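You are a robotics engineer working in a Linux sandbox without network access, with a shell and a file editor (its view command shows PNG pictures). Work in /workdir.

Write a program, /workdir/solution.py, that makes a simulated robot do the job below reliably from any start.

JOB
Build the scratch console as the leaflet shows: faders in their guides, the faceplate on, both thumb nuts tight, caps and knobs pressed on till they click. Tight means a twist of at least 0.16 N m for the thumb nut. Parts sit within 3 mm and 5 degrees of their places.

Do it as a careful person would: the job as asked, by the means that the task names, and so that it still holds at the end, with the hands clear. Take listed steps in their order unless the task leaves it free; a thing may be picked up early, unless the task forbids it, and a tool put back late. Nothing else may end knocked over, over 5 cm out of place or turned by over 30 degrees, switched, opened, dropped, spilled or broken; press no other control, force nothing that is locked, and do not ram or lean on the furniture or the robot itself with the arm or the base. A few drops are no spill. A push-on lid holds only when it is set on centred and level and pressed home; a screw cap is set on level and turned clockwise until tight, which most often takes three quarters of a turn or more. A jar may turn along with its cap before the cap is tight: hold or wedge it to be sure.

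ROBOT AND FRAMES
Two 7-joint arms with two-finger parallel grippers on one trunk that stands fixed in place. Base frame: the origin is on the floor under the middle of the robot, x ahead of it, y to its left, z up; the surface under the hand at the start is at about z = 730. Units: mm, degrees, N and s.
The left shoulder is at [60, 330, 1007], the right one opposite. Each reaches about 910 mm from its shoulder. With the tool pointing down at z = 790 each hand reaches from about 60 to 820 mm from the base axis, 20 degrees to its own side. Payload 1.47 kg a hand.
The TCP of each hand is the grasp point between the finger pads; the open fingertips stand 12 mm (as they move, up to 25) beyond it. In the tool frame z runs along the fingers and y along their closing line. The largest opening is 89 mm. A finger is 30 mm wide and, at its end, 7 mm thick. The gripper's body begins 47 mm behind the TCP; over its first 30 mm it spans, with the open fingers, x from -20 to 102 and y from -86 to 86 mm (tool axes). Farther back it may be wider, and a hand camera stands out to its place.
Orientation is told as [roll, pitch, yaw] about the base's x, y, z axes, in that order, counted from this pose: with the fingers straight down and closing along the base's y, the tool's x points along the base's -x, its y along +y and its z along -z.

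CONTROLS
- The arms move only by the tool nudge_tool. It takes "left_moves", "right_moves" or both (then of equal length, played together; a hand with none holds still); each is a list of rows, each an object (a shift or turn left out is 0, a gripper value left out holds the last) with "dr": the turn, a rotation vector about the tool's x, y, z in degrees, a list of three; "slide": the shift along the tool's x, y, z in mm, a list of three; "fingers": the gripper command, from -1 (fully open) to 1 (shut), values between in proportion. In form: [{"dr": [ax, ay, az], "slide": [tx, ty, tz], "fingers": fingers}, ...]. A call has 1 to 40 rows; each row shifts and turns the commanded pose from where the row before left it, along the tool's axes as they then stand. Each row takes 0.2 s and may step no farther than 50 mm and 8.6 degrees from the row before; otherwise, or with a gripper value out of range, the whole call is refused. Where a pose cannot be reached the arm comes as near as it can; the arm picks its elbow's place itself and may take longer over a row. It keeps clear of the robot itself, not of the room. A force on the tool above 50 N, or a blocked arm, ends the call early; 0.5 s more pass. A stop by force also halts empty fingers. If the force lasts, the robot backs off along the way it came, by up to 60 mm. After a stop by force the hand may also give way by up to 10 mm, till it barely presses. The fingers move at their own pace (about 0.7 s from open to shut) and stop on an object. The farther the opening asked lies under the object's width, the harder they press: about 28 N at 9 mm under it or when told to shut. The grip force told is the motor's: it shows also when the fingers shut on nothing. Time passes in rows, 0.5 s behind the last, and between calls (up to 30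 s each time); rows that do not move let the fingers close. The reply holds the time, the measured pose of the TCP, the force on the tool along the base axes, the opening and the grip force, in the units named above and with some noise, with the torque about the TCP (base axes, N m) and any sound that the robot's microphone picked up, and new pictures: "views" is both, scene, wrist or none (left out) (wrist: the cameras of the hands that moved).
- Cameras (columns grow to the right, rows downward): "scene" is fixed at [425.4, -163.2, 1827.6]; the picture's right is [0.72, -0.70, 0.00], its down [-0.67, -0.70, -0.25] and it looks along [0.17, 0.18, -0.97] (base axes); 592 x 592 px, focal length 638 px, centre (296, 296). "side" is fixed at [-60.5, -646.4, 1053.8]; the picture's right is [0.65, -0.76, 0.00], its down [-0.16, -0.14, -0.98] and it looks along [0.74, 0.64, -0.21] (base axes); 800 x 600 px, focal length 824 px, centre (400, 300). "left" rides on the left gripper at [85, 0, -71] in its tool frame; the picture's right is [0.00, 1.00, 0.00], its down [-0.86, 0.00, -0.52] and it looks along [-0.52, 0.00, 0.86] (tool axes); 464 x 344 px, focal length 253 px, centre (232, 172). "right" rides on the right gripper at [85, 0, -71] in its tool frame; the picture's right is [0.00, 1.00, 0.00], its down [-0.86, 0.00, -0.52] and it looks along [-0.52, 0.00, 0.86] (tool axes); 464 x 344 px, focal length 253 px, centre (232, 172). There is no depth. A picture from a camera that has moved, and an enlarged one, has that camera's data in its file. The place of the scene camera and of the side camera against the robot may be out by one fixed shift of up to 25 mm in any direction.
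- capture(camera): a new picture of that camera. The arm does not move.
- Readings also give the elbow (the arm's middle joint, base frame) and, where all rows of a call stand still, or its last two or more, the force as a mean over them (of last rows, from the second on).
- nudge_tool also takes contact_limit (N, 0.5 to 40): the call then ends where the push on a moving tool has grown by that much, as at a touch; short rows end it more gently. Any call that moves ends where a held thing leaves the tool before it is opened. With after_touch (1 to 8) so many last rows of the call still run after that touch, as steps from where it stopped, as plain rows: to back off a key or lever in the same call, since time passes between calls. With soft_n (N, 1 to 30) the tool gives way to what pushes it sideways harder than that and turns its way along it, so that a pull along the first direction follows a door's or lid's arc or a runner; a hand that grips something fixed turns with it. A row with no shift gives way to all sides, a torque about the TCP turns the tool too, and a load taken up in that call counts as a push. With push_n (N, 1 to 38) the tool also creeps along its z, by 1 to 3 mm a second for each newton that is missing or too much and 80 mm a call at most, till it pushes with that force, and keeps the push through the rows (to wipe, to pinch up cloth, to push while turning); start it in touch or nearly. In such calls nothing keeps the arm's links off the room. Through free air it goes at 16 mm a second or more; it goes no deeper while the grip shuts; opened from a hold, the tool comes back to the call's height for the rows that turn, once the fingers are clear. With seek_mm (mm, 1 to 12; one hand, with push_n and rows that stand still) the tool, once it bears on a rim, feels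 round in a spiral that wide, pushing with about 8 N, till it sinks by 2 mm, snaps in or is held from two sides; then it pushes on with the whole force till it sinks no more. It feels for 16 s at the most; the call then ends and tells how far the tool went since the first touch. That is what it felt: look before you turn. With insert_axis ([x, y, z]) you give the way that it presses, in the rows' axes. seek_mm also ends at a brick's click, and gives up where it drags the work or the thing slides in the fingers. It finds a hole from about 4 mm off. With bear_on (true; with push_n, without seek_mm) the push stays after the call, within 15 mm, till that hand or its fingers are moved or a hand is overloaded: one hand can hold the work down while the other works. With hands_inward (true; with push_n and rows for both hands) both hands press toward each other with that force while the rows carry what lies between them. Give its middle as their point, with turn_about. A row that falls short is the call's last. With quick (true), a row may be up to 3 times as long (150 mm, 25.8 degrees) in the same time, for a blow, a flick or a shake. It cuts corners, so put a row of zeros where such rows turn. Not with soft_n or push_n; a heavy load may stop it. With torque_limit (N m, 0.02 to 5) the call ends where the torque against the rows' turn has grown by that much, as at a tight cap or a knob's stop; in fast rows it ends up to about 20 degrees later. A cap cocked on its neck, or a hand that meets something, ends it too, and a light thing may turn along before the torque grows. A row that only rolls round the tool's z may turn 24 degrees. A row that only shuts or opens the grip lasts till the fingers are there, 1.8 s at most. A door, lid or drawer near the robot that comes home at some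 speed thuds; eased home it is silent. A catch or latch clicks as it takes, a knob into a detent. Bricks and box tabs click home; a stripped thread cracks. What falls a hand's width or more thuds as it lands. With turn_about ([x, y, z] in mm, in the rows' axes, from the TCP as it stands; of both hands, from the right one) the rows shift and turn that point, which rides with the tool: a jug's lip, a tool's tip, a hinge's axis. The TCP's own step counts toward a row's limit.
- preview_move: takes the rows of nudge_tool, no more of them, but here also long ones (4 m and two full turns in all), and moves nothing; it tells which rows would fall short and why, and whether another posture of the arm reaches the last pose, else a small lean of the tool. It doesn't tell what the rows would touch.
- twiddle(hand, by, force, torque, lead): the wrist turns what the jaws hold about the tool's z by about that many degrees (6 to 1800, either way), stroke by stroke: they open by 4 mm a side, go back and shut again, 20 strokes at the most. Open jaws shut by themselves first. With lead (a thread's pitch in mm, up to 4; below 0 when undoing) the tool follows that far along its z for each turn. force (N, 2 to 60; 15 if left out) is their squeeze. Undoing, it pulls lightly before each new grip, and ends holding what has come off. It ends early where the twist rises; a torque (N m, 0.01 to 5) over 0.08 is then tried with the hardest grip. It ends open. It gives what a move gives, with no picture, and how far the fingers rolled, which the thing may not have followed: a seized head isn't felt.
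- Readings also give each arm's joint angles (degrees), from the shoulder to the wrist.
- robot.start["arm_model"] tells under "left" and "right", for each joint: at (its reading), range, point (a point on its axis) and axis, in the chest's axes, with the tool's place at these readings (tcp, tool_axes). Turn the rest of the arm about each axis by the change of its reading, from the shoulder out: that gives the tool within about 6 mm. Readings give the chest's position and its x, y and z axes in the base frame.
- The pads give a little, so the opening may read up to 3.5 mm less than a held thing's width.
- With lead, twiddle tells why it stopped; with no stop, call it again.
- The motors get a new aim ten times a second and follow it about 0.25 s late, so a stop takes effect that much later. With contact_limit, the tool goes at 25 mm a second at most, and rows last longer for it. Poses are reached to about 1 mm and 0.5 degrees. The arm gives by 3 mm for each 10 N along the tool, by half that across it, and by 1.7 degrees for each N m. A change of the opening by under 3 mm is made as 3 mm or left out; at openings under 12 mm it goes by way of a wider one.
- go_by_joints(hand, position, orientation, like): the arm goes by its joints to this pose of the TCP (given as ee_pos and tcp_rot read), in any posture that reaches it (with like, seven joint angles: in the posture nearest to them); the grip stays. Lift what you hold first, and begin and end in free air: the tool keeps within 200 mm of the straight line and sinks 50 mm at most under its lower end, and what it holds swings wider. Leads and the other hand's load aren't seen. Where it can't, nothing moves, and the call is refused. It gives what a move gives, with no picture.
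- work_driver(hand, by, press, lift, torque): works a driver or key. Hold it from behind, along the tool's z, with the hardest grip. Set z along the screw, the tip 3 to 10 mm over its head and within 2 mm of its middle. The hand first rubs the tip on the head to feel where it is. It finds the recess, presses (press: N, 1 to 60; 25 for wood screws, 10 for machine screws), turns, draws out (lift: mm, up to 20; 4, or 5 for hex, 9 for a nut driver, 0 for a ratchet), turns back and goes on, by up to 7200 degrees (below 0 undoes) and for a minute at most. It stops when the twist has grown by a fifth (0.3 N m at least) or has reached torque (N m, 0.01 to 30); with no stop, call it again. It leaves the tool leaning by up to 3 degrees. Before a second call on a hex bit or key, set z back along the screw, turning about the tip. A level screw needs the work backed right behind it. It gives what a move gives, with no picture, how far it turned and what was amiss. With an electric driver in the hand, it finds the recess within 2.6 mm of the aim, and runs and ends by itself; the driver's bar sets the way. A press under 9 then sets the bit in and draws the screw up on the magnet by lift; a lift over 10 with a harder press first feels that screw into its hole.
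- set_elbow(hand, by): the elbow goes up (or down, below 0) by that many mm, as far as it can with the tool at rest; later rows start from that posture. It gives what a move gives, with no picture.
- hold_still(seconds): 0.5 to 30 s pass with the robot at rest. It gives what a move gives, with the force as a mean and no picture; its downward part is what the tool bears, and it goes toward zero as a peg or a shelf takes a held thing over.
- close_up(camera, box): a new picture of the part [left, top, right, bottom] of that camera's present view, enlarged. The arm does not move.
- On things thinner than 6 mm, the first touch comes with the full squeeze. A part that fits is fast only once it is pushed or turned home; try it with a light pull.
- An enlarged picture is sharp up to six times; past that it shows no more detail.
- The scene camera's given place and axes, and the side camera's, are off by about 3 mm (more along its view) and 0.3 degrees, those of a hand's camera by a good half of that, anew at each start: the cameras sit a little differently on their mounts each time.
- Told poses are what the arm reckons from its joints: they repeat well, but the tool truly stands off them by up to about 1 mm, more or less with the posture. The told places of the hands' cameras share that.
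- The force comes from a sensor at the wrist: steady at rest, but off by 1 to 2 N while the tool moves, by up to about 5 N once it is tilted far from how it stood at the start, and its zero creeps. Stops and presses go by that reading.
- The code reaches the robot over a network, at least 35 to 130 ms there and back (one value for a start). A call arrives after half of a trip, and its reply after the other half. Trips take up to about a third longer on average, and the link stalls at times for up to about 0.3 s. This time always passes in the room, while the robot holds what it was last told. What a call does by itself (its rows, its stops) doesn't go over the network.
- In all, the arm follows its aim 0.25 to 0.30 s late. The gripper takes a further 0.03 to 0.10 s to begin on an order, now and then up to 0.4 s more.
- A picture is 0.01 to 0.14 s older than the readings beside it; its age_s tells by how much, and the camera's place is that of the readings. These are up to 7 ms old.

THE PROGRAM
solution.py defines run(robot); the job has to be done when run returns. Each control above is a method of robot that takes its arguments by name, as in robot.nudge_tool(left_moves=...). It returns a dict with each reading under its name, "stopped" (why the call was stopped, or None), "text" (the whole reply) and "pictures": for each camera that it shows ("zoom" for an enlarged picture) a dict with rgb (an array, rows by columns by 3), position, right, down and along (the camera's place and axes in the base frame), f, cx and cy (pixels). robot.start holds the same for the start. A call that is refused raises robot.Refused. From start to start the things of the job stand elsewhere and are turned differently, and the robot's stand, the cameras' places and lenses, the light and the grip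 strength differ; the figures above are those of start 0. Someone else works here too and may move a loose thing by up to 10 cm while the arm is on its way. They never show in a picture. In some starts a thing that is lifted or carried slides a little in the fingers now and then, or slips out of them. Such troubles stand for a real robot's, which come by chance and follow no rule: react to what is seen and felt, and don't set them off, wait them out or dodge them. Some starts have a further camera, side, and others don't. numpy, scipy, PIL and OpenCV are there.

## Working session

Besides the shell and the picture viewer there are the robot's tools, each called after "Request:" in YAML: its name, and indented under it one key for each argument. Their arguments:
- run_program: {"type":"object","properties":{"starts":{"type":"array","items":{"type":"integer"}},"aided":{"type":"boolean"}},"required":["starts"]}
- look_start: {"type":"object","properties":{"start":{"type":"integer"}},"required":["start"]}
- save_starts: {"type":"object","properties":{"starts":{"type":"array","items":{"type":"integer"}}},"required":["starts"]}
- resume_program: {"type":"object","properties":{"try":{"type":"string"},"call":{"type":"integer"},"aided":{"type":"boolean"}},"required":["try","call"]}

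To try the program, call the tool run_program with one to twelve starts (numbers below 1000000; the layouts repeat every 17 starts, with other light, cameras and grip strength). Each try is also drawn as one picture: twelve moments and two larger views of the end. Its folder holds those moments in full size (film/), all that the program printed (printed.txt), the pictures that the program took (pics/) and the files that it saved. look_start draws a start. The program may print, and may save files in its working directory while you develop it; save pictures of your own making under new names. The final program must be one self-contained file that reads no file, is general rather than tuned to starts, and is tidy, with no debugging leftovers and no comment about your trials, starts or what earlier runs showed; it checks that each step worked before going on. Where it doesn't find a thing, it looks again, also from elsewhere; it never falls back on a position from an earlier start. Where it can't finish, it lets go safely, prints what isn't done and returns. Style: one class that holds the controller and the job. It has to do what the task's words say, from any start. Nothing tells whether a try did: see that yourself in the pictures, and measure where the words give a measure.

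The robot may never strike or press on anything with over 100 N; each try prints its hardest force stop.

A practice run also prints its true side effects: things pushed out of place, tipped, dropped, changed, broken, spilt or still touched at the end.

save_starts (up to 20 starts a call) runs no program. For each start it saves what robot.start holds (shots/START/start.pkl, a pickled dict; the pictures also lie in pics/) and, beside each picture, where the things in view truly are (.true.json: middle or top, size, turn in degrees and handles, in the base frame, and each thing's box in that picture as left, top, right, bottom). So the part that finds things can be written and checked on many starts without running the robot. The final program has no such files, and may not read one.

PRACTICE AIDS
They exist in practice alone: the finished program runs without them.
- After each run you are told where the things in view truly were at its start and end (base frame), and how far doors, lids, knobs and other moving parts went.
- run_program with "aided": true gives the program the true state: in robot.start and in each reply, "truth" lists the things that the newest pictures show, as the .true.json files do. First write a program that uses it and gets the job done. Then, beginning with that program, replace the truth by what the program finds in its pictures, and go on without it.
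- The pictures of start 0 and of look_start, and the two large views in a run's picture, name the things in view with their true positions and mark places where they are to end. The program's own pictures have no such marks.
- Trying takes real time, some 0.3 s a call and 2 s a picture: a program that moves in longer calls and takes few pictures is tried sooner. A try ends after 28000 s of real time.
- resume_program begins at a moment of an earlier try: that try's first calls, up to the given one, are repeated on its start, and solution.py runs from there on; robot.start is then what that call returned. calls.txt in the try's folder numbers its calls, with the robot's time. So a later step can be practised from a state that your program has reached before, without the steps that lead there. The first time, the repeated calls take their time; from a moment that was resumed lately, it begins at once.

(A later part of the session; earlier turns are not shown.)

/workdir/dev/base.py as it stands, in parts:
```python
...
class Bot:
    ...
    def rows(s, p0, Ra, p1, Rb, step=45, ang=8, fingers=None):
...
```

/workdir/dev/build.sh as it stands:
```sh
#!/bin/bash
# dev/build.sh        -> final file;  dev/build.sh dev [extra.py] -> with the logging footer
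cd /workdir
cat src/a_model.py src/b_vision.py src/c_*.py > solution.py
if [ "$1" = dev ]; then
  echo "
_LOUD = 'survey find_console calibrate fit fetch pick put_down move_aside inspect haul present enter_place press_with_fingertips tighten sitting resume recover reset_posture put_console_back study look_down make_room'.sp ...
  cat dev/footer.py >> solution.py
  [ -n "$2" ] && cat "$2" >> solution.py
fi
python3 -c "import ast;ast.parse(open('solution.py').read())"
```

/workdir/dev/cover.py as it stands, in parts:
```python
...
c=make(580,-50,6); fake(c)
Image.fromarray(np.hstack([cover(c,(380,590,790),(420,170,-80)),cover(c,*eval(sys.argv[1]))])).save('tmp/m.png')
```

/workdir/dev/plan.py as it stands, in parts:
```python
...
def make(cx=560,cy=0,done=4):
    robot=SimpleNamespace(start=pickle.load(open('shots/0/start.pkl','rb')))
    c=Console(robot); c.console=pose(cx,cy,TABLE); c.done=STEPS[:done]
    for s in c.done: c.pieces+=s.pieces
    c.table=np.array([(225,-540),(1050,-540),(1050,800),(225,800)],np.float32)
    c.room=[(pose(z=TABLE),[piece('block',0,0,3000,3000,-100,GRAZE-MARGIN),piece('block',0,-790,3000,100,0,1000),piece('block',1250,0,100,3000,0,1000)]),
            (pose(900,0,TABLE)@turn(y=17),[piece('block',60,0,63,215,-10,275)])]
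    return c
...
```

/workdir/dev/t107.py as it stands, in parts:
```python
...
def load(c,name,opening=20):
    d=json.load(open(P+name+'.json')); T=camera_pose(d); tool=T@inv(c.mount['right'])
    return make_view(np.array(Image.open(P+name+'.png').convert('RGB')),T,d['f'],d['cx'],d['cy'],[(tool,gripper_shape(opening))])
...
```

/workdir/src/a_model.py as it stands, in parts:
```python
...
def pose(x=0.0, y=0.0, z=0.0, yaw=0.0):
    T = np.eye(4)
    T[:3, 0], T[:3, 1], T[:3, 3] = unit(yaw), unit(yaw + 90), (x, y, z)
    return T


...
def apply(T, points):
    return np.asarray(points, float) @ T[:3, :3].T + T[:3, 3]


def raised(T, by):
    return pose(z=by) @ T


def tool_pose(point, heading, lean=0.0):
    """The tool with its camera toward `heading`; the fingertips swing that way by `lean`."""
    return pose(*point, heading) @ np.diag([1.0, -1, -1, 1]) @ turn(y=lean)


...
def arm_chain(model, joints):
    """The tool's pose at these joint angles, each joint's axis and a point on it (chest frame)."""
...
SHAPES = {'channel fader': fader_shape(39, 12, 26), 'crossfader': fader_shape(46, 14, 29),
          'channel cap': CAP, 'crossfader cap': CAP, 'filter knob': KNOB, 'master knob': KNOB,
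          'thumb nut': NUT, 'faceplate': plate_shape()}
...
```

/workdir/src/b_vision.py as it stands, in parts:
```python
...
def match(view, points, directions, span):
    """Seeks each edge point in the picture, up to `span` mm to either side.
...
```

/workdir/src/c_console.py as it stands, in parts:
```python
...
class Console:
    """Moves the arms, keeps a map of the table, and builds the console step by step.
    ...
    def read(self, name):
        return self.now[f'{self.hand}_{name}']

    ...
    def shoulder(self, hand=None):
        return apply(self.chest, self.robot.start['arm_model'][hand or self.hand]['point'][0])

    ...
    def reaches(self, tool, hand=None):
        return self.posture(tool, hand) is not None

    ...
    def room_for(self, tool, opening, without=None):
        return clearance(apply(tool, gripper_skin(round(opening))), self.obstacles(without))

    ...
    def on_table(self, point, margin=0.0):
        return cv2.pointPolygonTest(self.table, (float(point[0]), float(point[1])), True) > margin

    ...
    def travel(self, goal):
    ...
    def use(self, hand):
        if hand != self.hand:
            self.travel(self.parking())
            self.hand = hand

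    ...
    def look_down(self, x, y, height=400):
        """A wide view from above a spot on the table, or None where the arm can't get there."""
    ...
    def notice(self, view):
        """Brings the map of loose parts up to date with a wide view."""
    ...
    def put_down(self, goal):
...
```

Request:
resume_program:
  try: "030_start107"
  call: 279
  aided: true

```text
start 107: the program ran to its end; ended at 1275 s after 280 calls; force stops 0; side effects: none; picture: runs/031_start107/film.png
truly, at the start (base frame, mm): channel fader middle [727.0, -284.0, 751.0], turned -71.0 degrees; channel fader middle [610.0, -296.0, 751.0], turned -85.0 degrees; crossfader middle [477.0, -227.0, 751.0], turned 22.0 degrees; faceplate middle [638.0, 292.0, 740.0], turned 171.0 degrees; channel fader cap middle [486.0, 79.0, 736.0], turned 75.0 degrees; channel fader cap middle [737.0, -149.0, 736.0], turned -43.0 degrees; crossfader cap middle [568.0, -240.0, 736.0], turned 167.0 degrees; thumb nut middle [546.0, -346.0, 739.0], turned -116.0 degrees; thumb nut middle [491.0, -531.0, 739.0], turned -35.0 degrees; filter knob middle [568.0, -510.0, 740.0], turned -66.0 degrees; master knob middle [414.0, -222.0, 740.0], turned -131.0 degrees; filter knob middle [614.0, -386.0, 740.0], turned -139.0 degrees; console chassis middle [580.0, -50.0, 773.0], turned -90.0 degrees
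truly, at the end (base frame, mm): channel fader middle [572.0, -105.0, 794.0], turned 90.0 degrees; channel fader middle [572.0, 5.0, 794.0], turned -90.0 degrees; crossfader middle [497.0, -50.0, 794.0], turned 180.0 degrees; faceplate middle [580.0, -50.0, 806.0], turned -90.0 degrees; channel fader cap middle [572.0, 5.0, 812.0], turned -90.0 degrees; channel fader cap middle [572.0, -105.0, 812.0], turned -90.0 degrees; crossfader cap middle [497.0, -50.0, 812.0], turned -180.0 degrees; thumb nut middle [475.0, 30.0, 807.0], turned -95.0 degrees; thumb nut middle [685.0, -130.0, 807.0], turned -20.0 degrees; filter knob middle [658.0, -2.0, 811.0], turned -21.0 degrees; master knob middle [658.0, -50.0, 811.0], turned -115.0 degrees; filter knob middle [658.0, -98.0, 811.0], turned -154.0 degrees
The console is built.
calls 278 views 77 clock 1275 cpu 35 real 424 MB 136
```

```bash
cd /workdir && sed -n 1,110p runs/031_start107/log.txt | cut -c1-200
```

```text
survey 
  swing <436.0 466.7 1000.0 x20> @<436.0 467.1 1000.0 x20> F[ 0.5 -0.8  0.4] o37.6 t814 [-20 -14   0 127   0  68   0]
  swing <436.0 -466.9 1000.0 x-20> @<435.2 -468.6 1000.8 x-20> F[-0.6  0.1  0.1] o8.0 t816 [-19 -14  -1 126   0  68   0]
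  find_console 
    look_down 620 0 
        reset_posture 
          swing <473.0 -85.3 990.0 x31> @<472.8 -84.9 991.0 x31> F[ 0.  -0.2  0. ] o8.0 t823 [ 28   1   2 112   0  67   0]
      travel <587.6 -19.3 1026.3 x31 t30> @<587.8 -19.7 1025.2 x30 t30> F[ 0.1 -0.1  0.4] o8.0 t825 [ 28   6   3 111  -1  32   1]
    look_down -> view0 
    locate view0 <578.6 -52.0 731.4 x-0> 0.89/510
  travel <436.0 -466.9 1000.0 x-20> @<437.7 -467.1 999.1 x-20> F[-0.2  0.2  0.3] o8.0 t830 [  5 -16 -22 126  -6  68   5]
  look_down 580 340 
    grip 20 -> None @<435.8 466.7 999.8 x20> F[ 0.5 -0.9  0.5] o19.6 t832
    travel <541.1 339.0 1025.5 x1 t30> @<541.3 339.0 1025.9 x1 t30> F[ 1.7  0.  -1. ] o19.6 t834 [ -9 -19   8 138   5  31  -4]
  look_down -> view1 
  travel <436.0 466.7 1000.0 x20> @<435.5 466.3 999.5 x20> F[ 0.3 -0.6  0.4] o19.6 t836 [-19 -15  -1 127   0  68   0]
  look_down 430 30 
    travel <403.1 3.6 1026.3 x44 t30> @<404.1 2.9 1027.7 x44 t30> F[ 0.4 -0.3  0.2] o8.0 t840 [ 36 -20   8 138   5  31  -4]
  look_down -> view2 
  recognise view3 [ 566.2 -239.2  730. ] 14 -> crossfader cap<565.7 -251.9 736.1 x77 t90> 0.99/70
  look_down 740 30 
    travel <706.8 12.2 1026.3 x28 t30> @<707.0 12.7 1026.2 x28 t30> F[ 0.3 -0.1  0.4] o8.0 t846 [29 30 -1 77  1 42 -1]
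  look_down -> view4 
  recognise view5 [ 734.6 -150.   730. ] 14 -> channel cap<728.6 -158.2 736.1 x47 t90> 0.65/22
  look_down 740 -340 
    travel <702.3 -339.6 1026.3 x-1 t30> @<702.1 -339.3 1026.0 x-1 t30> F[0.1 0.2 0.8] o8.0 t852 [ 10  12 -12 104   4  34  -3]
  look_down -> view6 
  recognise view7 [713.9 -18.6 730. ] 14 -> channel cap<705.4 -11.7 730.0 x-1> 0.65/12
  look_down 430 -340 
    travel <411.9 -306.9 1026.3 x-62 t30> @<411.5 -306.8 1025.0 x-62 t30> F[-0.5  0.3  0.5] o8.0 t857 [ 20 -30   2 140 -32  69  95]
  look_down -> view8 
  recognise view9 [ 563.9 -509.9  730. ] 14 -> filter knob<566.2 -510.2 730.0 x-0> 0.93/87
  recognise view10 [ 611.6 -384.7  730. ] 14 -> filter knob<613.0 -385.8 730.0 x-0> 0.95/92
calibrate 
  grip 20 -> None @<411.8 -306.7 1024.9 x-62 t30> F[-0.3  0.3  0.4] o20.0 t862
  travel <530.9 -28.2 946.4 x118> @<530.0 -27.6 947.3 x118> F[-0.1 -0.1  0. ] o20.0 t868 [ 41  18 -10  97   4  65 -88]
  travel <533.6 -55.0 913.6 x-2 t30> @<533.5 -54.9 914.2 x-2 t30> F[0.2 0.4 0.6] o20.0 t873 [ 62   7 -30 128 -34  24  64]
  travel <611.4 -34.6 946.4 x28> @<611.6 -34.4 945.4 x28> F[-0.1  0.2  0.2] o20.0 t876 [ 40  34 -17  76  10  73  -6]
  travel <571.8 -105.1 946.4 x-62> @<571.5 -105.6 947.1 x-62> F[0.  0.4 0. ] o20.0 t879 [ 53  21 -35  97  13  66  77]
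  seat [-0.8 -3.2  1. ] [-0.17, -0.06, -0.38]
  support (view11,view12,view13,view14) <580.2 -50.1 730.0 x-0> 0.89 6973
  look_down 571.50 -105.60 320 
    travel <534.5 -122.9 947.3 x24 t30> @<534.8 -122.9 947.6 x24 t30> F[0.4 0.  0.4] o20.0 t884 [ 57  -6 -34 138 -10  17   7]
  look_down -> view15 
  look_down 609.3334 -170.00 320 
    travel <570.4 -182.4 947.3 x16 t30> @<570.7 -182.0 947.2 x16 t30> F[0.3 0.1 0.4] o20.0 t886 [ 53  -3 -38 136  -4  16   3]
  look_down -> view16 
  look_down 428.6667 -170.00 320 
    travel <388.0 -166.3 947.3 x-7 t30> @<387.9 -166.4 947.1 x-7 t30> F[0.1 0.1 0.8] o20.0 t888 [ 45 -34 -11 158 -42  39  71]
  look_down -> view17 
  recognise view18 [ 414.3 -222.   730. ] 14 -> master knob<414.2 -222.1 730.0 x-0> 0.99/83
  look_down 609.3334 80.00 320 
    travel <577.2 54.8 947.3 x37 t30> @<576.6 55.4 946.5 x37 t30> F[ 0.4 -0.2  0.1] o20.0 t893 [ 45  18  -9 110   6  23  -4]
  look_down -> view19 
  look_down 790.0 -170.00 320 
    travel <750.3 -179.7 947.3 x12 t30> @<750.7 -180.2 947.5 x12 t30> F[0.2 0.3 0.6] o20.0 t896 [ 26  30 -16  93  15  29 -10]
  look_down -> view20 
  look_down 428.6667 80.00 320 
    travel <402.1 49.0 947.3 x48 t30> @<402.3 49.1 946.4 x48 t30> F[ 0.6 -0.1  0.3] o20.0 t900 [ 50  -6  -2 140   0  16   0]
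  look_down -> view21 
  look_down 609.3334 -370.00 320 
    travel <568.5 -368.0 947.3 x-4 t30> @<569.1 -367.4 948.3 x-4 t30> F[0.2 0.4 0.5] o20.0 t904 [ 24  -7 -29 140 -10  16   7]
  look_down -> view22 
  look_down 790.0 80.00 320 
    travel <754.9 59.2 947.3 x29 t30> @<754.3 59.2 946.9 x29 t30> F[0.2 0.  0.4] o20.0 t909 [ 36  50 -12  58  12  43  -6]
  look_down -> view23 
  look_down 428.6667 -370.00 320 
    travel <411.3 -333.0 947.3 x-66 t30> @<411.3 -332.4 945.6 x-66 t30> F[-0.3  0.3  0.6] o20.0 t913 [ 66 -36 -43 147 -56  75 118]
  look_down -> view24 
  look_down 248.0 -170.00 320 
    travel <275.2 -200.4 947.3 x130 t30> @<275.1 -200.7 948.1 x130 t30> F[-0.3 -0.3 -0.2] o20.0 t920 [ 93 -91 -62 148 -39  92 -62]
  look_down -> view25 
  look_down 790.0 -370.00 320 
      reset_posture 
        swing <471.4 -82.6 990.0 x31> @<471.2 -81.9 989.3 x31> F[-0.4  0.   0.3] o20.0 t924 [ 35   1  -4 112   0  67   0]
    travel <749.2 -368.7 947.3 x-3 t30> @<750.2 -368.4 947.8 x-3 t30> F[0.1 0.2 0.4] o20.0 t927 [  7  26 -12  98  11  27  -7]
  look_down -> view26 
  look_down 248.0 80.00 320 
    travel <252.8 39.4 947.3 x95 t30> @<253.2 40.5 948.7 x95 t30> F[ 0.4 -0.3 -0.3] o20.0 t933 [ 36 -24  20 149  47  37 -73]
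  look_down -> view27 
  recognise view28 [199.4  72.7 730. ] 14 -> channel cap<200.0 74.0 730.0 x146> 0.98/54
find -> channel cap<200.0 74.0 730.0 x146> 0.98/54 cpu4.7
fit channel cap 
  fetch channel cap 
    find -> channel cap<200.0 74.0 730.0 x146> 0.98/54 
    fitting_grasp -> grasp(<200.0 74.0 760.6 x146> w22 o36) 
    pick channel cap<200.0 74.0 730.0 x146> 0.98/54 grasp(<200.0 74.0 760.6 x146> w22 o36) 
      grip 36.00 -> None @<253.3 40.5 948.7 x95 t30> F[ 0.2 -0.4 -0.2] o36.0 t937
      travel <200.0 74.0 810.6 x146> @<200.0 74.1 811.1 x146> F[-0.1  0.   0.2] o36.0 t939 [ 39   8  32 137  -7  36 -70]
      inspect channel cap<200.0 74.0 730.0 x146> 0.98/54 
        recognise view30 [200.  74. 730.] 15 -> channel cap<200.0 74.0 730.1 x146> 0.97/67
        support (view30) <200.0 74.0 730.1 x146> 0.97 142
        support (view30) <200.0 74.0 730.1 x146> 0.97 142
      inspect -> True 
      feel <200.0 74.0 768.6 x146> 5.00 -> False @<199.8 74.1 768.4 x146> F[ 0.  -0.2  0.3] o36.0 t943
      feel <200.0 74.0 760.6 x146> 3 -> False @<200.0 73.4 760.9 x146> F[0.1 0.  0.1] o36.0 t944
      grip 0 -> None @<199.9 73.4 760.9 x146> F[ 0.  -0.1  0.1] o22.0 t946
    pick -> True 
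    feel <199.9 73.4 775.9 x146> 5 11 -> False @<199.5 74.1 775.5 x146> F[-0.3  0.2  0. ] o22.0 t947
  present channel cap 
    placing -> <-8.0 55.0 72.0 x0> 
    travel <571.9 4.9 874.9 x-0> @<572.5 4.3 875.4 x-0> F[-0.2  0.2  0.2] o22.0 t953 [32 32  2 88 -1 60 34]
      support (view31) <580.3 -50.3 730.0 x-0> 0.94 846
    fit_console -> True 
    check_hold -> True 
    support (view32) <573.1 4.1 844.7 x-0> 0.99 85
    feel <572.1 4.8 856.7 x-0> 5.00 -> False @<571.5 5.2 856.7 x-0> F[-0.2  0.   0.1] o22.0 t956
    feel <572.1 4.8 849.7 x-0> 3 -> False @<571.9 4.8 849.3 x-0> F[-0.2  0.3  0. ] o22.0 t957
    feel <572.1 4.8 831.7 x-0> 1.50 3 -> True @<572.3 4.9 834.3 x-0> F[-0.2  0.1  0.9] o22.0 t960
  enter_place channel cap 
```

```bash
cd /workdir; cat > dev/edges.py <<'E'

# ---- DEV ONLY: strand parts on the table's edges, and visit every glance spot once
_rng = np.random.default_rng(); _STRANDED = set(); _lift = Console.lift; _stock = Console.take_stock
def _lifted(self):
    import sys
    _lift(self); part = self.held; key = len(self.done)
    if sys._getframe(1).f_code.co_name == 'recover' or key in _STRANDED or part.kind == 'faceplate' or self.hand != 'right' or _rng.random() > 0.3: return
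    low = self.table.min(0); size = np.linalg.norm(SHAPES[part.kind][0].half[:2]) * 0.6 + 4
    tool = self.tool(); T = tool @ part.hold
    for _ in range(60):
        spot = np.array([low[0] + size, _rng.uniform(-520, 250)]) if _rng.random() < 0.75 else np.array([_rng.uniform(350, 700), low[1] + size + 4])
        m = apply(T, SHAPES[part.kind][0].centre)
        goal = pose(*spot, -15, _rng.uniform(0, 360)) @ pose(*-m[:2]) @ tool
        if self.on_table(spot, size - 5) and self.reaches(goal) and self.reaches(raised(goal, 60)) and self.room_for(goal, 50) > 2.5:
            _STRANDED.add(key); print('strand %s at %s t%.0f' % (part.kind, spot.round(), self.now['clock']))
            self.put_down(goal); self.parts = [p for p in self.parts if p is not part]
            self.travel(tool_pose(self.console[:3, 3] + (-60, -200, 200), 0))
            raise RuntimeError('stranded (dev)')
Console.lift = _lifted
def _stocked(self):
    _stock(self)
    if 'all' in _STRANDED: return
    _STRANDED.add('all')
    for hand in ('left', 'right'):
        self.use(hand); side = np.sign(self.shoulder()[1]); here = np.array([600, 0])
        spots = itertools.product(np.linspace(self.table[:, 0].min() + 60, 790, 4), side * np.array([540, 370, 170, -80]))
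        for spot in sorted(spots, key=lambda s: np.linalg.norm(s - here)):
            view = self.look_down(*spot, 320)
            if view: self.notice(view)
            else: print('no view', hand, spot)
    print('parts', len(self.parts), 'puzzles', len(self.puzzles))
Console.take_stock = _stocked
E
dev/build.sh dev dev/edges.py
```

```text
(no output)
```

Request:
run_program:
  starts: [82,84,86,87]
  aided: true

```text
start 82: the program ran to its end; ended at 1907 s after 965 calls; force stops 0; side effects: none; picture: runs/032_start82/film.png
truly, at the start (base frame, mm): channel fader middle [634.0, -181.0, 751.0], turned 175.0 degrees; channel fader middle [756.0, -258.0, 751.0], turned -111.0 degrees; crossfader middle [690.0, -388.0, 751.0], turned 5.0 degrees; faceplate middle [705.0, 288.0, 740.0], turned 127.0 degrees; channel fader cap middle [567.0, -234.0, 736.0], turned -91.0 degrees; channel fader cap middle [868.0, -198.0, 736.0], turned 78.0 degrees; crossfader cap middle [676.0, -276.0, 736.0], turned 54.0 degrees; thumb nut middle [766.0, -145.0, 739.0], turned 106.0 degrees; thumb nut middle [614.0, -291.0, 739.0], turned 94.0 degrees; filter knob middle [743.0, -316.0, 740.0], turned -139.0 degrees; master knob middle [854.0, -103.0, 740.0], turned 28.0 degrees; filter knob middle [447.0, -234.0, 740.0], turned -158.0 degrees; console chassis middle [680.0, 0.0, 773.0], turned -90.0 degrees
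truly, at the end (base frame, mm): channel fader middle [672.0, 53.0, 794.0], turned 90.0 degrees; channel fader middle [672.0, -56.0, 794.0], turned -90.0 degrees; crossfader middle [597.0, -1.0, 794.0], turned 180.0 degrees; faceplate middle [680.0, -1.0, 806.0], turned -90.0 degrees; channel fader cap middle [672.0, 53.0, 812.0], turned 90.0 degrees; channel fader cap middle [672.0, -56.0, 812.0], turned 90.0 degrees; crossfader cap middle [597.0, -1.0, 812.0], turned 0.0 degrees; thumb nut middle [576.0, 79.0, 807.0], turned -23.0 degrees; thumb nut middle [785.0, -82.0, 807.0], turned -16.0 degrees; filter knob middle [758.0, -50.0, 811.0], turned -172.0 degrees; master knob middle [758.0, -2.0, 811.0], turned -16.0 degrees; filter knob middle [759.0, 46.0, 811.0], turned -176.0 degrees
parts 12 puzzles 0
!! t424 travel: stopped in row 10 (left hand): the held thing left the tool; the commanded pose is now the
!! t452 travel: stopped in row 6 (left hand): the held thing left the tool; the commanded pose is now the 
strand thumb nut at [306. -19.] t530
!! t545 fetch: stranded (dev)
!! t768 travel: stopped in row 6 (right hand): the held thing left the tool; the commanded pose is now the
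strand thumb nut at [306. -76.] t811
!! t826 move_aside: stranded (dev)
strand channel cap at [ 634. -612.] t1221
!! t1240 fetch: stranded (dev)
strand channel cap at [304. 160.] t1350
!! t1370 move_aside: stranded (dev)
strand crossfader cap at [ 536. -612.] t1532
!! t1546 fetch: stranded (dev)
strand filter knob at [305. 210.] t1616
!! t1634 fetch: stranded (dev)
strand filter knob at [ 487. -611.] t1774
!! t1788 fetch: stranded (dev)
The console is built.
calls 965 views 278 clock 1907 cpu 103 real 1556 MB 229

start 84: the program ran to its end; ended at 409 s after 205 calls; force stops 0; side effects: none; picture: runs/032_start84/film.png
truly, at the start (base frame, mm): channel fader middle [449.0, -94.0, 751.0], turned -100.0 degrees; channel fader middle [588.0, -163.0, 751.0], turned 119.0 degrees; crossfader middle [381.0, -326.0, 751.0], turned -89.0 degrees; faceplate middle [613.0, 391.0, 740.0], turned -99.0 degrees; channel fader cap middle [688.0, -83.0, 736.0], turned 7.0 degrees; channel fader cap middle [716.0, -175.0, 736.0], turned -137.0 degrees; crossfader cap middle [668.0, -315.0, 736.0], turned 174.0 degrees; thumb nut middle [468.0, -316.0, 739.0], turned -145.0 degrees; thumb nut middle [653.0, -232.0, 739.0], turned 100.0 degrees; filter knob middle [348.0, -203.0, 740.0], turned 115.0 degrees; master knob middle [627.0, -100.0, 740.0], turned -79.0 degrees; filter knob middle [544.0, -219.0, 740.0], turned 1.0 degrees; console chassis middle [580.0, 50.0, 773.0], turned -90.0 degrees
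truly, at the end (base frame, mm): channel fader middle [449.0, -94.0, 751.0], turned -100.0 degrees; channel fader middle [588.0, -163.0, 751.0], turned 119.0 degrees; crossfader middle [381.0, -326.0, 751.0], turned -89.0 degrees; faceplate middle [613.0, 391.0, 740.0], turned -99.0 degrees; channel fader cap middle [688.0, -83.0, 736.0], turned 7.0 degrees; channel fader cap middle [716.0, -175.0, 736.0], turned -137.0 degrees; crossfader cap middle [668.0, -315.0, 736.0], turned 174.0 degrees; thumb nut middle [468.0, -316.0, 739.0], turned -145.0 degrees; thumb nut middle [653.0, -232.0, 739.0], turned 100.0 degrees; filter knob middle [348.0, -203.0, 740.0], turned 115.0 degrees; master knob middle [627.0, -100.0, 740.0], turned -79.0 degrees; filter knob middle [544.0, -219.0, 740.0], turned 1.0 degrees
parts 12 puzzles 2
!! t356 travel: no clear way for the hand
!! t360 travel: no clear way for the hand
!! t365 travel: no clear way for the hand
!! t369 travel: no clear way for the hand
!! t373 travel: no clear way for the hand
!! t378 travel: no clear way for the hand
!! t382 travel: no clear way for the hand
!! t386 travel: no clear way for the hand
!! t390 travel: no clear way for the hand
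Stopped: no clear way for the hand. Not fitted: channel fader, channel fader, crossfader, faceplate, thumb nut, thumb nut, channel cap, channel cap, crossfader cap, filter knob, master knob, filter knob
!! t392 travel: no clear way for the hand
!! t394 travel: no clear way for the hand
!! t397 travel: no clear way for the hand
!! t399 travel: no clear way for the hand
!! t401 travel: no clear way for the hand
!! t403 travel: no clear way for the hand
!! t405 travel: no clear way for the hand
!! t407 travel: no clear way for the hand
!! t409 travel: no clear way for the hand
calls 205 views 78 clock 409 cpu 48 real 354 MB 136

start 86: the program ran to its end; ended at 1487 s after 704 calls; force stops 0; side effects: none; picture: runs/032_start86/film.png
truly, at the start (base frame, mm): channel fader middle [503.0, 110.0, 751.0], turned 1.0 degrees; channel fader middle [464.0, -356.0, 751.0], turned -172.0 degrees; crossfader middle [683.0, -272.0, 751.0], turned 25.0 degrees; faceplate middle [714.0, 415.0, 740.0], turned 125.0 degrees; channel fader cap middle [710.0, -160.0, 736.0], turned -75.0 degrees; channel fader cap middle [559.0, -224.0, 736.0], turned 10.0 degrees; crossfader cap middle [454.0, -104.0, 736.0], turned -148.0 degrees; thumb nut middle [630.0, -359.0, 739.0], turned -8.0 degrees; thumb nut middle [857.0, -283.0, 739.0], turned 118.0 degrees; filter knob middle [580.0, -323.0, 740.0], turned -29.0 degrees; master knob middle [638.0, -190.0, 740.0], turned 125.0 degrees; filter knob middle [439.0, -47.0, 740.0], turned 41.0 degrees; console chassis middle [680.0, 50.0, 773.0], turned -90.0 degrees
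truly, at the end (base frame, mm): channel fader middle [670.0, 106.0, 794.0], turned 89.0 degrees; channel fader middle [669.0, -4.0, 794.0], turned -91.0 degrees; crossfader middle [595.0, 52.0, 794.0], turned 179.0 degrees; faceplate middle [678.0, 51.0, 806.0], turned -90.0 degrees; channel fader cap middle [669.0, -4.0, 812.0], turned -90.0 degrees; channel fader cap middle [670.0, 106.0, 812.0], turned 89.0 degrees; crossfader cap middle [595.0, 52.0, 812.0], turned 0.0 degrees; thumb nut middle [782.0, -30.0, 807.0], turned -5.0 degrees; thumb nut middle [574.0, 132.0, 807.0], turned 66.0 degrees; filter knob middle [756.0, 2.0, 811.0], turned -45.0 degrees; master knob middle [756.0, 50.0, 811.0], turned 150.0 degrees; filter knob middle [757.0, 98.0, 811.0], turned 49.0 degrees
parts 12 puzzles 2
strand channel fader at [ 552. -544.] t310
!! t325 fetch: stranded (dev)
strand thumb nut at [ 302. -516.] t726
!! t748 move_aside: stranded (dev)
strand crossfader cap at [300.  57.] t1130
!! t1144 move_aside: stranded (dev)
The console is built.
calls 704 views 195 clock 1487 cpu 76 real 1275 MB 195

start 87: the program ran to its end; ended at 1754 s after 777 calls; force stops 0; side effects: none; picture: runs/032_start87/film.png
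truly, at the start (base frame, mm): channel fader middle [529.0, -217.0, 751.0], turned -40.0 degrees; channel fader middle [427.0, -237.0, 751.0], turned 107.0 degrees; crossfader middle [598.0, -306.0, 751.0], turned -106.0 degrees; faceplate middle [462.0, 211.0, 740.0], turned 99.0 degrees; channel fader cap middle [701.0, -474.0, 736.0], turned -27.0 degrees; channel fader cap middle [727.0, -180.0, 736.0], turned 99.0 degrees; crossfader cap middle [714.0, -235.0, 736.0], turned 11.0 degrees; thumb nut middle [347.0, -453.0, 739.0], turned -107.0 degrees; thumb nut middle [714.0, -413.0, 739.0], turned -95.0 degrees; filter knob middle [603.0, -201.0, 740.0], turned 145.0 degrees; master knob middle [407.0, -139.0, 740.0], turned 51.0 degrees; filter knob middle [468.0, -338.0, 740.0], turned 40.0 degrees; console chassis middle [580.0, -50.0, 773.0], turned -90.0 degrees
truly, at the end (base frame, mm): channel fader middle [572.0, -105.0, 794.0], turned -90.0 degrees; channel fader middle [572.0, 6.0, 794.0], turned 90.0 degrees; crossfader middle [496.0, -50.0, 794.0], turned 0.0 degrees; faceplate middle [580.0, -50.0, 806.0], turned -90.0 degrees; channel fader cap middle [572.0, 6.0, 812.0], turned -90.0 degrees; channel fader cap middle [572.0, -105.0, 812.0], turned -90.0 degrees; crossfader cap middle [496.0, -50.0, 812.0], turned -179.0 degrees; thumb nut middle [685.0, -130.0, 807.0], turned 2.0 degrees; thumb nut middle [475.0, 30.0, 807.0], turned -10.0 degrees; filter knob middle [658.0, -98.0, 811.0], turned -57.0 degrees; master knob middle [658.0, -50.0, 811.0], turned 51.0 degrees; filter knob middle [658.0, -2.0, 811.0], turned 72.0 degrees
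parts 12 puzzles 1
strand crossfader at [ 558. -643.] t365
!! t380 fetch: stranded (dev)
strand thumb nut at [206.  48.] t563
!! t587 fetch: stranded (dev)
strand thumb nut at [ 521. -662.] t866
!! t881 fetch: stranded (dev)
strand channel cap at [204.  84.] t1127
!! t1149 move_aside: stranded (dev)
strand crossfader cap at [ 562. -664.] t1449
!! t1464 fetch: stranded (dev)
strand filter knob at [ 364. -663.] t1644
!! t1665 fetch: stranded (dev)
The console is built.
calls 777 views 247 clock 1754 cpu 88 real 1373 MB 215
```

```bash
cd /workdir && grep -n "travel\|!!\|swing\|reset\|move_aside\|moving_plan\|^fit" runs/032_start84/log.txt | cut -c1-190 | sed -n 40,100p; python3 - <<'E'
import pickle,numpy as np
from types import SimpleNamespace
np.set_printoptions(suppress=True,precision=1,linewidth=170)
V=pickle.load(open('/workdir/runs/032_start84/views.pkl','rb')); m=V[-1]['meta']; print(m['table']); 
for T,ps in m['room']:
    print(T[:3]); print([(p.centre,p.half) for p in ps])
for k,T in m['parts']: print(k,T[:3,3],T[2,2])
E
```

```text
121:travel <436.0 -466.9 1000.0 x-20> @<435.5 -466.7 999.7 x-20> F[-0.2 -0.3  0. ] o19.6 t198 [ 45 -28 -56 126 -24  73  21]
123:  travel <578.9 -58.4 946.2 x-37 t30> @<579.7 -57.7 944.6 x-36 t30> F[-0.1 -0.4 -0.2] o19.6 t203 [ 17  19  20 109 -15  23  11]
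126:  travel <573.3 179.5 946.2 x-16 t30> @<573.9 179.3 946.9 x-16 t30> F[-0.3 -0.3 -0.2] o19.6 t206 [  1  -2  15 135   1  16  -1]
129:  travel <403.1 -52.9 946.2 x-48 t30> @<403.7 -53.1 945.6 x-48 t30> F[-0.1 -0.2 -0.1] o19.6 t209 [ 20  -6  29 139   8  17  -6]
132:  travel <757.1 -62.5 946.2 x-29 t30> @<757.3 -61.5 947.0 x-29 t30> F[-0.2 -0.2 -0.1] o19.6 t212 [ 20  52  17  57 -18  43   8]
135:  travel <405.7 199.4 946.2 x-53 t30> @<406.2 199.7 946.4 x-53 t30> F[ 0.2 -0.2 -0.1] o19.6 t216 [-18 -37  29 156  55  48 -80]
138:  travel <753.4 177.1 946.2 x-12 t30> @<752.9 176.8 947.6 x-13 t30> F[ 0.1 -0.3 -0.1] o19.6 t220 [ -5  31  21  92 -20  30  12]
141:  travel <250.6 -42.8 946.2 x-95 t30> @<251.6 -43.8 946.4 x-95 t30> F[-0.1 -0.5  0. ] o19.6 t226 [  1 -34  50 147  65  52 -85]
144:  travel <572.2 366.4 946.2 x4 t30> @<572.5 365.4 947.1 x4 t30> F[-0.2  0.  -0.5] o19.6 t230 [-71 -14  68 138  33  20 -24]
147:    reset_posture 
148:      swing <538.7 363.1 990.0 x4> @<539.0 362.9 989.9 x4> F[-0.1 -0.1 -0.1] o19.6 t234 [-19   1  15 112   0  67   0]
149:  travel <271.5 199.0 946.2 x-130 t30> @<270.7 200.5 946.8 x-131 t30> F[ 0.  -0.4  0.1] o19.6 t239 [   7  -33    1  152   26   80 -132]
152:  travel <405.9 399.5 946.2 x-54 t30> @<406.1 399.5 945.9 x-54 t30> F[ 0.  -0.2 -0.2] o19.6 t243 [-18 -26  -9 150  32  55 -98]
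155:  travel <752.8 367.1 946.2 x3 t30> @<751.9 366.5 946.7 x3 t30> F[-0.2  0.1 -0.1] o19.6 t246 [  7  26 -11  98  10  26  -6]
159:  travel <258.6 405.7 946.2 x-108 t30> @<258.9 405.8 947.6 x-108 t30> F[ 0.  -0.1 -0.2] o19.6 t254 [ -29  -30   -9  148   12   87 -147]
162:  travel <574.8 525.8 946.2 x21 t30> @<575.2 526.8 947.3 x21 t30> F[-0.1 -0.1 -0.5] o19.6 t259 [-31   1  10 132  -1  17   0]
165:  travel <391.4 539.3 946.2 x-0 t30> @<391.3 538.1 945.2 x0 t30> F[-0.1 -0.1 -0.2] o19.6 t261 [-33 -28  -5 156  31  32 -62]
168:  travel <754.4 528.8 946.2 x16 t30> @<754.3 529.3 946.7 x16 t30> F[-0.2 -0.3 -0.4] o19.6 t265 [-11  32  -6  89   5  30  -3]
171:  travel <219.6 564.2 946.2 x-42 t30> @<219.4 565.5 945.6 x-42 t30> F[-0.1 -0.1 -0.2] o19.6 t270 [ -65  -26  -10  147   23   74 -125]
173:travel <435.7 466.7 1000.0 x20> @<435.2 466.7 1000.9 x20> F[-0.1  0.1 -0.2] o19.6 t273 [-64 -19  39 126  13  70 -11]
175:    reset_posture 
176:      swing <511.1 -494.4 990.0 x-20> @<511.2 -495.1 990.4 x-20> F[ 0.   0.3 -0.1] o19.6 t277 [-14   1  -6 112   0  67   0]
177:  travel <579.0 56.4 946.8 x37 t30> @<580.0 57.0 946.9 x37 t30> F[-0.9 -0.1  2. ] o19.6 t282 [ 16  19  22 109 -16  24  11]
180:  travel <572.7 -181.5 946.8 x16 t30> @<572.0 -182.0 945.8 x16 t30> F[-0.7 -0.4  1.5] o19.6 t285 [ -1  -2  17 135   2  17  -2]
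183:  travel <403.6 50.9 946.8 x48 t30> @<404.3 51.1 945.5 x48 t30> F[-0.8 -0.1  1.7] o19.6 t288 [ 17  -6  31 140   9  16  -7]
186:  travel <756.9 60.5 946.8 x29 t30> @<756.8 62.0 946.4 x30 t30> F[-1.  -0.1  1.7] o19.6 t292 [ 20  52  17  56 -18  44   7]
189:  travel <390.4 -166.4 946.8 x-7 t30> @<389.6 -166.5 945.6 x-7 t30> F[-0.3 -0.7  1.2] o19.6 t296 [ 24 -34   9 160 -25  32  59]
192:  travel <752.7 -178.9 946.8 x12 t30> @<752.8 -178.2 946.4 x12 t30> F[-0.7 -0.1  1.7] o19.6 t300 [ 4 30 10 92 -8 29  6]
195:  travel <252.3 41.8 946.8 x95 t30> @<252.1 40.7 945.7 x96 t30> F[-0.8  0.4  0.8] o19.6 t304 [ 18 -27  37 148  55  43 -79]
198:  travel <571.0 -368.0 946.8 x-4 t30> @<571.6 -367.5 945.9 x-4 t30> F[-0.4 -0.4  1.1] o19.6 t309 [-36  -7  32 139  10  17  -8]
201:  travel <273.5 -198.7 946.8 x130 t30> @<272.9 -199.2 946.4 x130 t30> F[-0.2  0.5  0.1] o19.6 t314 [  -3  -33   10  151   30   82 -135]
204:  travel <412.5 -335.2 946.8 x-66 t30> @<412.1 -334.9 946.7 x-66 t30> F[ 0.3 -0.5 -0.7] o19.6 t321 [-58 -65  65 150  37  57  44]
207:    reset_posture 
208:      swing <540.1 -336.7 990.0 x-1> @<540.4 -337.0 989.5 x-1> F[-0.1  0.3 -0.3] o19.6 t324 [ -4   1   4 112   0  67   0]
209:  travel <751.6 -368.6 946.8 x-3 t30> @<751.4 -369.1 948.6 x-3 t30> F[-0.4 -0.4  1. ] o19.6 t327 [-3 26 -1 98  1 26 -1]
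213:  travel <273.1 -341.0 946.8 x-132 t30> @<273.5 -340.8 947.5 x-132 t30> F[ 0.7  0.5 -1.8] o19.6 t334 [ 27 -30 -10 147 -19  90 156]
216:  travel <573.2 -527.0 946.8 x-21 t30> @<574.0 -525.4 947.5 x-21 t30> F[-0.2  0.   0.5] o19.6 t339 [ 34   1 -54 132   4  17  -3]
219:  travel <408.6 -507.2 946.8 x-60 t30> @<408.4 -507.2 947.0 x-60 t30> F[ 0.3 -0.1 -0.6] o19.6 t341 [ 12 -32 -30 153 -55  45  79]
222:  travel <752.9 -530.1 946.8 x-16 t30> @<753.1 -529.1 946.0 x-16 t30> F[-0.4 -0.5  0.8] o19.6 t345 [ -2  33 -17  89  17  30 -10]
225:  travel <276.1 -513.8 946.8 x-138 t30> @<275.9 -516.1 948.7 x-138 t30> F[ 1.1  0.5 -2.2] o19.6 t350 [ 101   44 -128  148    4   69   98]
227:fit channel fader 
230:      reset_posture 
231:        swing <423.9 -643.3 990.0 x-41> @<424.7 -643.5 990.7 x-41> F[ 0.2  0.  -0.5] o16.8 t356 [-30   1 -11 112   0  67   0]
232:    !! travel RuntimeError('no clear way for the hand') @<424.7 -643.5 990.7 x-41> F[ 0.2  0.  -0.5] o16.8 t356 [-30.0, 1.2, -10.8, 111.7, 0.2, 67.0, -0.1]
235:fit channel fader 
238:    !! travel RuntimeError('no clear way for the hand') @<424.0 -642.9 1029.9 x-41> F[ 0.   0.3 -0.5] o16.8 t360 [-29.8, 0.1, -10.9, 106.4, 0.0, 73.3, 0.1]
241:fit channel fader 
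244:    !! travel RuntimeError('no clear way for the hand') @<423.8 -642.7 1069.8 x-41> F[-0.4  0.1 -0.4] o16.8 t365 [-29.7, 0.0, -11.0, 100.1, 0.0, 79.8, 0.1]
247:fit channel fader 
250:    !! travel RuntimeError('no clear way for the hand') @<423.7 -643.0 1109.4 x-41> F[ 0.1  0.3 -0.3] o16.8 t369 [-29.6, 0.9, -11.2, 92.6, 0.1, 86.5, -0.1]
253:fit channel fader 
256:    !! travel RuntimeError('no clear way for the hand') @<424.0 -642.6 1149.4 x-41> F[-0.1 -0.1 -0.3] o16.8 t373 [-29.7, 2.8, -11.4, 83.6, 0.5, 93.5, -0.3]
259:fit channel fader 
262:    !! travel RuntimeError('no clear way for the hand') @<423.3 -643.3 1189.4 x-41> F[-0.1  0.  -0.4] o16.8 t378 [-30.1, 6.1, -11.8, 72.7, 1.2, 101.2, -0.9]
265:fit channel fader 
268:    !! travel RuntimeError('no clear way for the hand') @<423.6 -642.9 1228.9 x-41> F[-0.1  0.  -0.5] o16.8 t382 [-31.1, 11.5, -12.4, 58.4, 2.6, 110.2, -1.6]
271:fit channel fader 
274:    !! travel RuntimeError('no clear way for the hand') @<423.1 -643.1 1268.5 x-41> F[ 0.2  0.2 -0.7] o16.8 t386 [-37.5, 28.8, -10.7, 22.3, 6.6, 129.2, -2.0]
278:fit channel fader 
281:    !! travel RuntimeError('no clear way for the hand') @<423.2 -643.1 1268.4 x-41> F[-0.2  0.1 -0.6] o16.8 t390 [-37.5, 28.8, -10.7, 22.3, 6.6, 129.2, -2.0]
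285:!! travel RuntimeError('no clear way for the hand') @<423.0 -643.1 1268.6 x-41> F[ 0.   0.1 -0.5] o16.8 t392 [-37.8, 29.6, -10.6, 20.7, 6.7, 129.9, -1.9]
[[ 828.  676.]
 [ 908.  260.]
 [ 996. -288.]
 [ 996. -380.]
 [ 992. -576.]
 [ 188. -576.]
 [ 188.  296.]
 [ 348.  676.]]
[[  1.   0.   0.   0.]
 [  0.   1.   0.   0.]
 [  0.   0.   1. 730.]]
[(array([  0. ,   0. , -51.1]), array([3000. , 3000. ,   48.9])), (array([   0., -826.,  500.]), array([3000.,  100.,  500.])), (array([1196.,    0.,  500.]), array([ 100., 3000.,  500.]))]
[[  1.   -0.    0.3 776. ]
 [  0.    1.    0.  -52. ]
 [ -0.3   0.    1.  730. ]]
[(array([ 60. ,   0. , 132.5]), array([ 63. , 228.8, 142.5]))]
faceplate [611.4 390.9 731.6] 1.0
channel fader [ 587.6 -163.4  729.8] 1.0
filter knob [ 543.5 -219.9  730. ] 1.0
master knob [ 625.6 -100.7  730. ] 1.0
channel cap [685.9 -73.9 736.1] 7.46466911011775e-15
channel cap [ 721.4 -183.2  736.1] -2.6647766596921716e-15
thumb nut [ 652.6 -231.   730. ] 1.0
crossfader cap [ 668.4 -304.3  736.1] -7.38289872680773e-15
thumb nut [ 466.1 -314.5  730. ] 1.0
crossfader [ 381.  -325.9  729.1] 1.0
channel fader [448.7 -94.3 729.6] 1.0
filter knob [ 348.  -202.5  730. ] 1.0
```

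```bash
cd /workdir && cat > dev/elbows.py <<'E'
"""extreme elbow places over logged travels: elbows.py RUN"""
import glob,re
__name__='x'
exec(open('dev/plan.py').read())
c=make(); rows=[]
for f in sorted(glob.glob('runs/%s_*/log.txt'%sys.argv[1])):
    for l in open(f):
        m=re.match(r'\s*travel <(\S+) (\S+) (\S+).*@<(\S+) (\S+) ([\d.]+).*\[([-\d ]+)\]$',l)
        if not m: continue
        j=np.array(m[7].split(),float); p=np.array([float(m[k]) for k in (4,5,6)])
        best=min(('left','right'),key=lambda h:np.linalg.norm(apply(c.chest,arm_chain(c.robot.start['arm_model'][h],j)[0][:3,3])-p))
        pts=apply(c.chest,arm_chain(c.robot.start['arm_model'][best],j)[2]); rows.append((f[5:16],best,p,j,pts[3],pts[5]))
print(len(rows))
for key,name in ((lambda r:r[4][1],'elbow y'),(lambda r:r[4][2],'elbow z'),(lambda r:r[4][0],'elbow x'),(lambda r:r[5][1],'wrist y')):
    print(name)
    for r in sorted(rows,key=key)[:4]: print('  ',*r)
E
python3 dev/elbows.py 029; python3 dev/elbows.py 032; sed -i 's/cover(c,(380,590,790),(420,170,-80))/cover(c,*eval(sys.argv[2]))/' dev/cover.py; python3 dev/cover.py "(248,380,590,790),(420,170,-80)" "(248,380,590,790),(460,190,-80)"
```

```text
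889
elbow y
   029_start81 right [ 568.2 -361.5  807.6] [ -73.   81.   73.   91.  -19.   77. -103.] [ 193.7 -594.1 1037.7] [ 533.3 -580.3  949.5]
   029_start69 right [ 550.9 -170.4  806.7] [-73.  80.  71. 129. -30.  24. -75.] [ 193.1 -594.  1041. ] [ 438.2 -377.6  913.1]
   029_start69 right [ 526.4 -172.3  807.5] [-74.  73.  70. 134. -18.  21. -84.] [ 186.5 -590.5 1075.5] [ 417.8 -374.   924. ]
   029_start69 right [ 563.2 -245.1  807.5] [-68.  79.  72. 105. -18.  60. -97.] [ 215.6 -580.5 1047. ] [ 527.6 -462.   937.9]
elbow z
   029_start79 right [ 417.5 -118.1  807. ] [-67.  91.  78. 122. -36.  65. -86.] [ 222.1 -579.1  991. ] [ 474.7 -344.7  924. ]
   029_start74 right [ 572.4 -379.7  807.3] [ 87.  85. -72. 128.  40.  27.  68.] [ 125.3  -39.5 1016.2] [ 419.6 -195.7  905.5]
   029_start66 right [ 515.2 -209.3  807.5] [115.  82. -71. 136.  38.  26.  71.] [ -18.5  -43.7 1030.7] [308.1 -87.  909.3]
   029_start79 right [ 659.5 -222.7  807.1] [ -46.   80.   67.   75.   -9.   70. -102.] [ 298.  -506.2 1037.7] [ 630.2 -438.3  946.4]
elbow x
   029_start74 right [ 348.4 -151.3  942.9] [-14. -54.  59. 153.  20.  51.  57.] [-143.5 -232.6 1200.9] [ 180.9 -115.1 1135.8]
   029_start67 right [ 363.9 -295.3  943.8] [ -8. -42.  32. 158. -11.  53.  84.] [ -97.3 -279.5 1254.4] [ 233.5 -218.9 1153.6]
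   029_start66 right [ 309.8 -128.   947.3] [ 28. -37.  28. 156. -17.  53.  87.] [ -74.4 -373.4 1268.8] [ 159.5 -137.3 1155.7]
   029_start66 right [ 349.6 -151.7  946.4] [ 16. -34.  30. 153. -17.  50.  86.] [ -68.3 -339.2 1275.2] [ 200.7 -145.3 1160.1]
wrist y
   029_start77 right [ 482.6 -521.9  806.8] [ -57.   50.   20.   86.   23.   93. -144.] [ 215.  -534.7 1157.5] [ 464.2 -707.3  980.4]
   029_start77 right [ 531.3 -598.3  788.5] [-54.  43.  20.  88.  10.  70.  45.] [ 213.6 -509.9 1187.6] [ 480.5 -679.7 1035.3]
   029_start81 right [ 568.2 -361.5  807.6] [ -73.   81.   73.   91.  -19.   77. -103.] [ 193.7 -594.1 1037.7] [ 533.3 -580.3  949.5]
   029_start76 right [ 565.8 -343.9  807.6] [ -52.   72.   57.   72.   -7.   95. -121.] [ 272.1 -529.1 1070.3] [ 607.8 -547.7  969.4]
605
elbow y
   032_start86 right [ 551.6 -171.8  807.1] [-72.  77.  70. 129. -24.  23. -79.] [ 196.8 -589.8 1055.4] [ 438.8 -377.4  915.5]
   032_start86 right [ 561.4 -245.   807.5] [ -67.   73.   68.  106.  -10.   58. -102.] [ 216.9 -573.9 1073.9] [ 523.6 -464.5  942.4]
   032_start87 right [ 606.1 -346.7  807.3] [ -67.   70.   63.   95.   -2.   63. -107.] [ 214.2 -572.3 1084.8] [ 538.  -541.7  952.5]
   032_start84 right [ 273.2 -199.3  946.5] [ 72. -59. -55. 152. -15.  75. -90.] [  28.4 -567.1 1183.7] [ 298.2 -343.9 1159.3]
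elbow z
   032_start82 right [325.1 159.2 807.5] [  16.   87.   73.   53.  -22.  102. -112.] [ 328.4 -200.5 1007. ] [529.   82.9 954.7]
   032_start82 right [ 574.8 -361.3  807.6] [ 87.  79. -71. 129.  29.  23.  75.] [ 124.9  -41.9 1046. ] [ 415.3 -190.1  915.8]
   032_start82 right [324.7 160.1 788. ] [  28.   74.   38.   52.    9.  100. -127.] [ 303.7 -163.5 1047.9] [512.7 102.7 954.5]
   032_start86 right [ 551.6 -171.8  807.1] [-72.  77.  70. 129. -24.  23. -79.] [ 196.8 -589.8 1055.4] [ 438.8 -377.4  915.5]
elbow x
   032_start82 right [ 320.2 -151.2  943.7] [-11. -64.  59. 156.  29.  57.  51.] [-178.1 -237.6 1159.6] [ 151.  -118.1 1133.5]
   032_start82 right [ 321.5 -151.1  943.7] [ -4. -55.  54. 156.  17.  53.  60.] [-158.6 -271.9 1200.2] [ 153.7 -123.3 1140. ]
   032_start82 right [ 319.9 -152.   944. ] [  2. -51.  49. 157.   9.  52.  67.] [-147.1 -297.3 1218. ] [ 153.4 -131.9 1143.3]
   032_start86 right [ 316.2 -149.7  947.7] [  5. -49.  46. 157.   5.  52.  70.] [-139.6 -309.3 1226.6] [ 154.9 -135.4 1147.2]
wrist y
   032_start87 right [ 691.8 -493.   806.9] [ -48.   57.   25.   78.   44.   64. -122.] [ 258.6 -516.6 1126.6] [ 546.6 -635.   964.2]
   032_start87 right [ 562.4 -664.2  791.6] [-34.  37.   1.  94.  -1.  48.  69.] [ 241.8 -450.9 1209.3] [ 501.6 -618.8 1043.1]
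   032_start87 right [ 564.  -665.4  811.2] [-15.  38. -24.  92.  18.  53.  57.] [ 265.5 -406.7 1208.2] [ 508.  -616.9 1065.8]
   032_start87 right [ 520.7 -662.1  789.2] [-37.  32.   2. 104.  -1.  44. -61.] [ 221.  -448.4 1227.6] [ 462.7 -615.1 1035.1]
```

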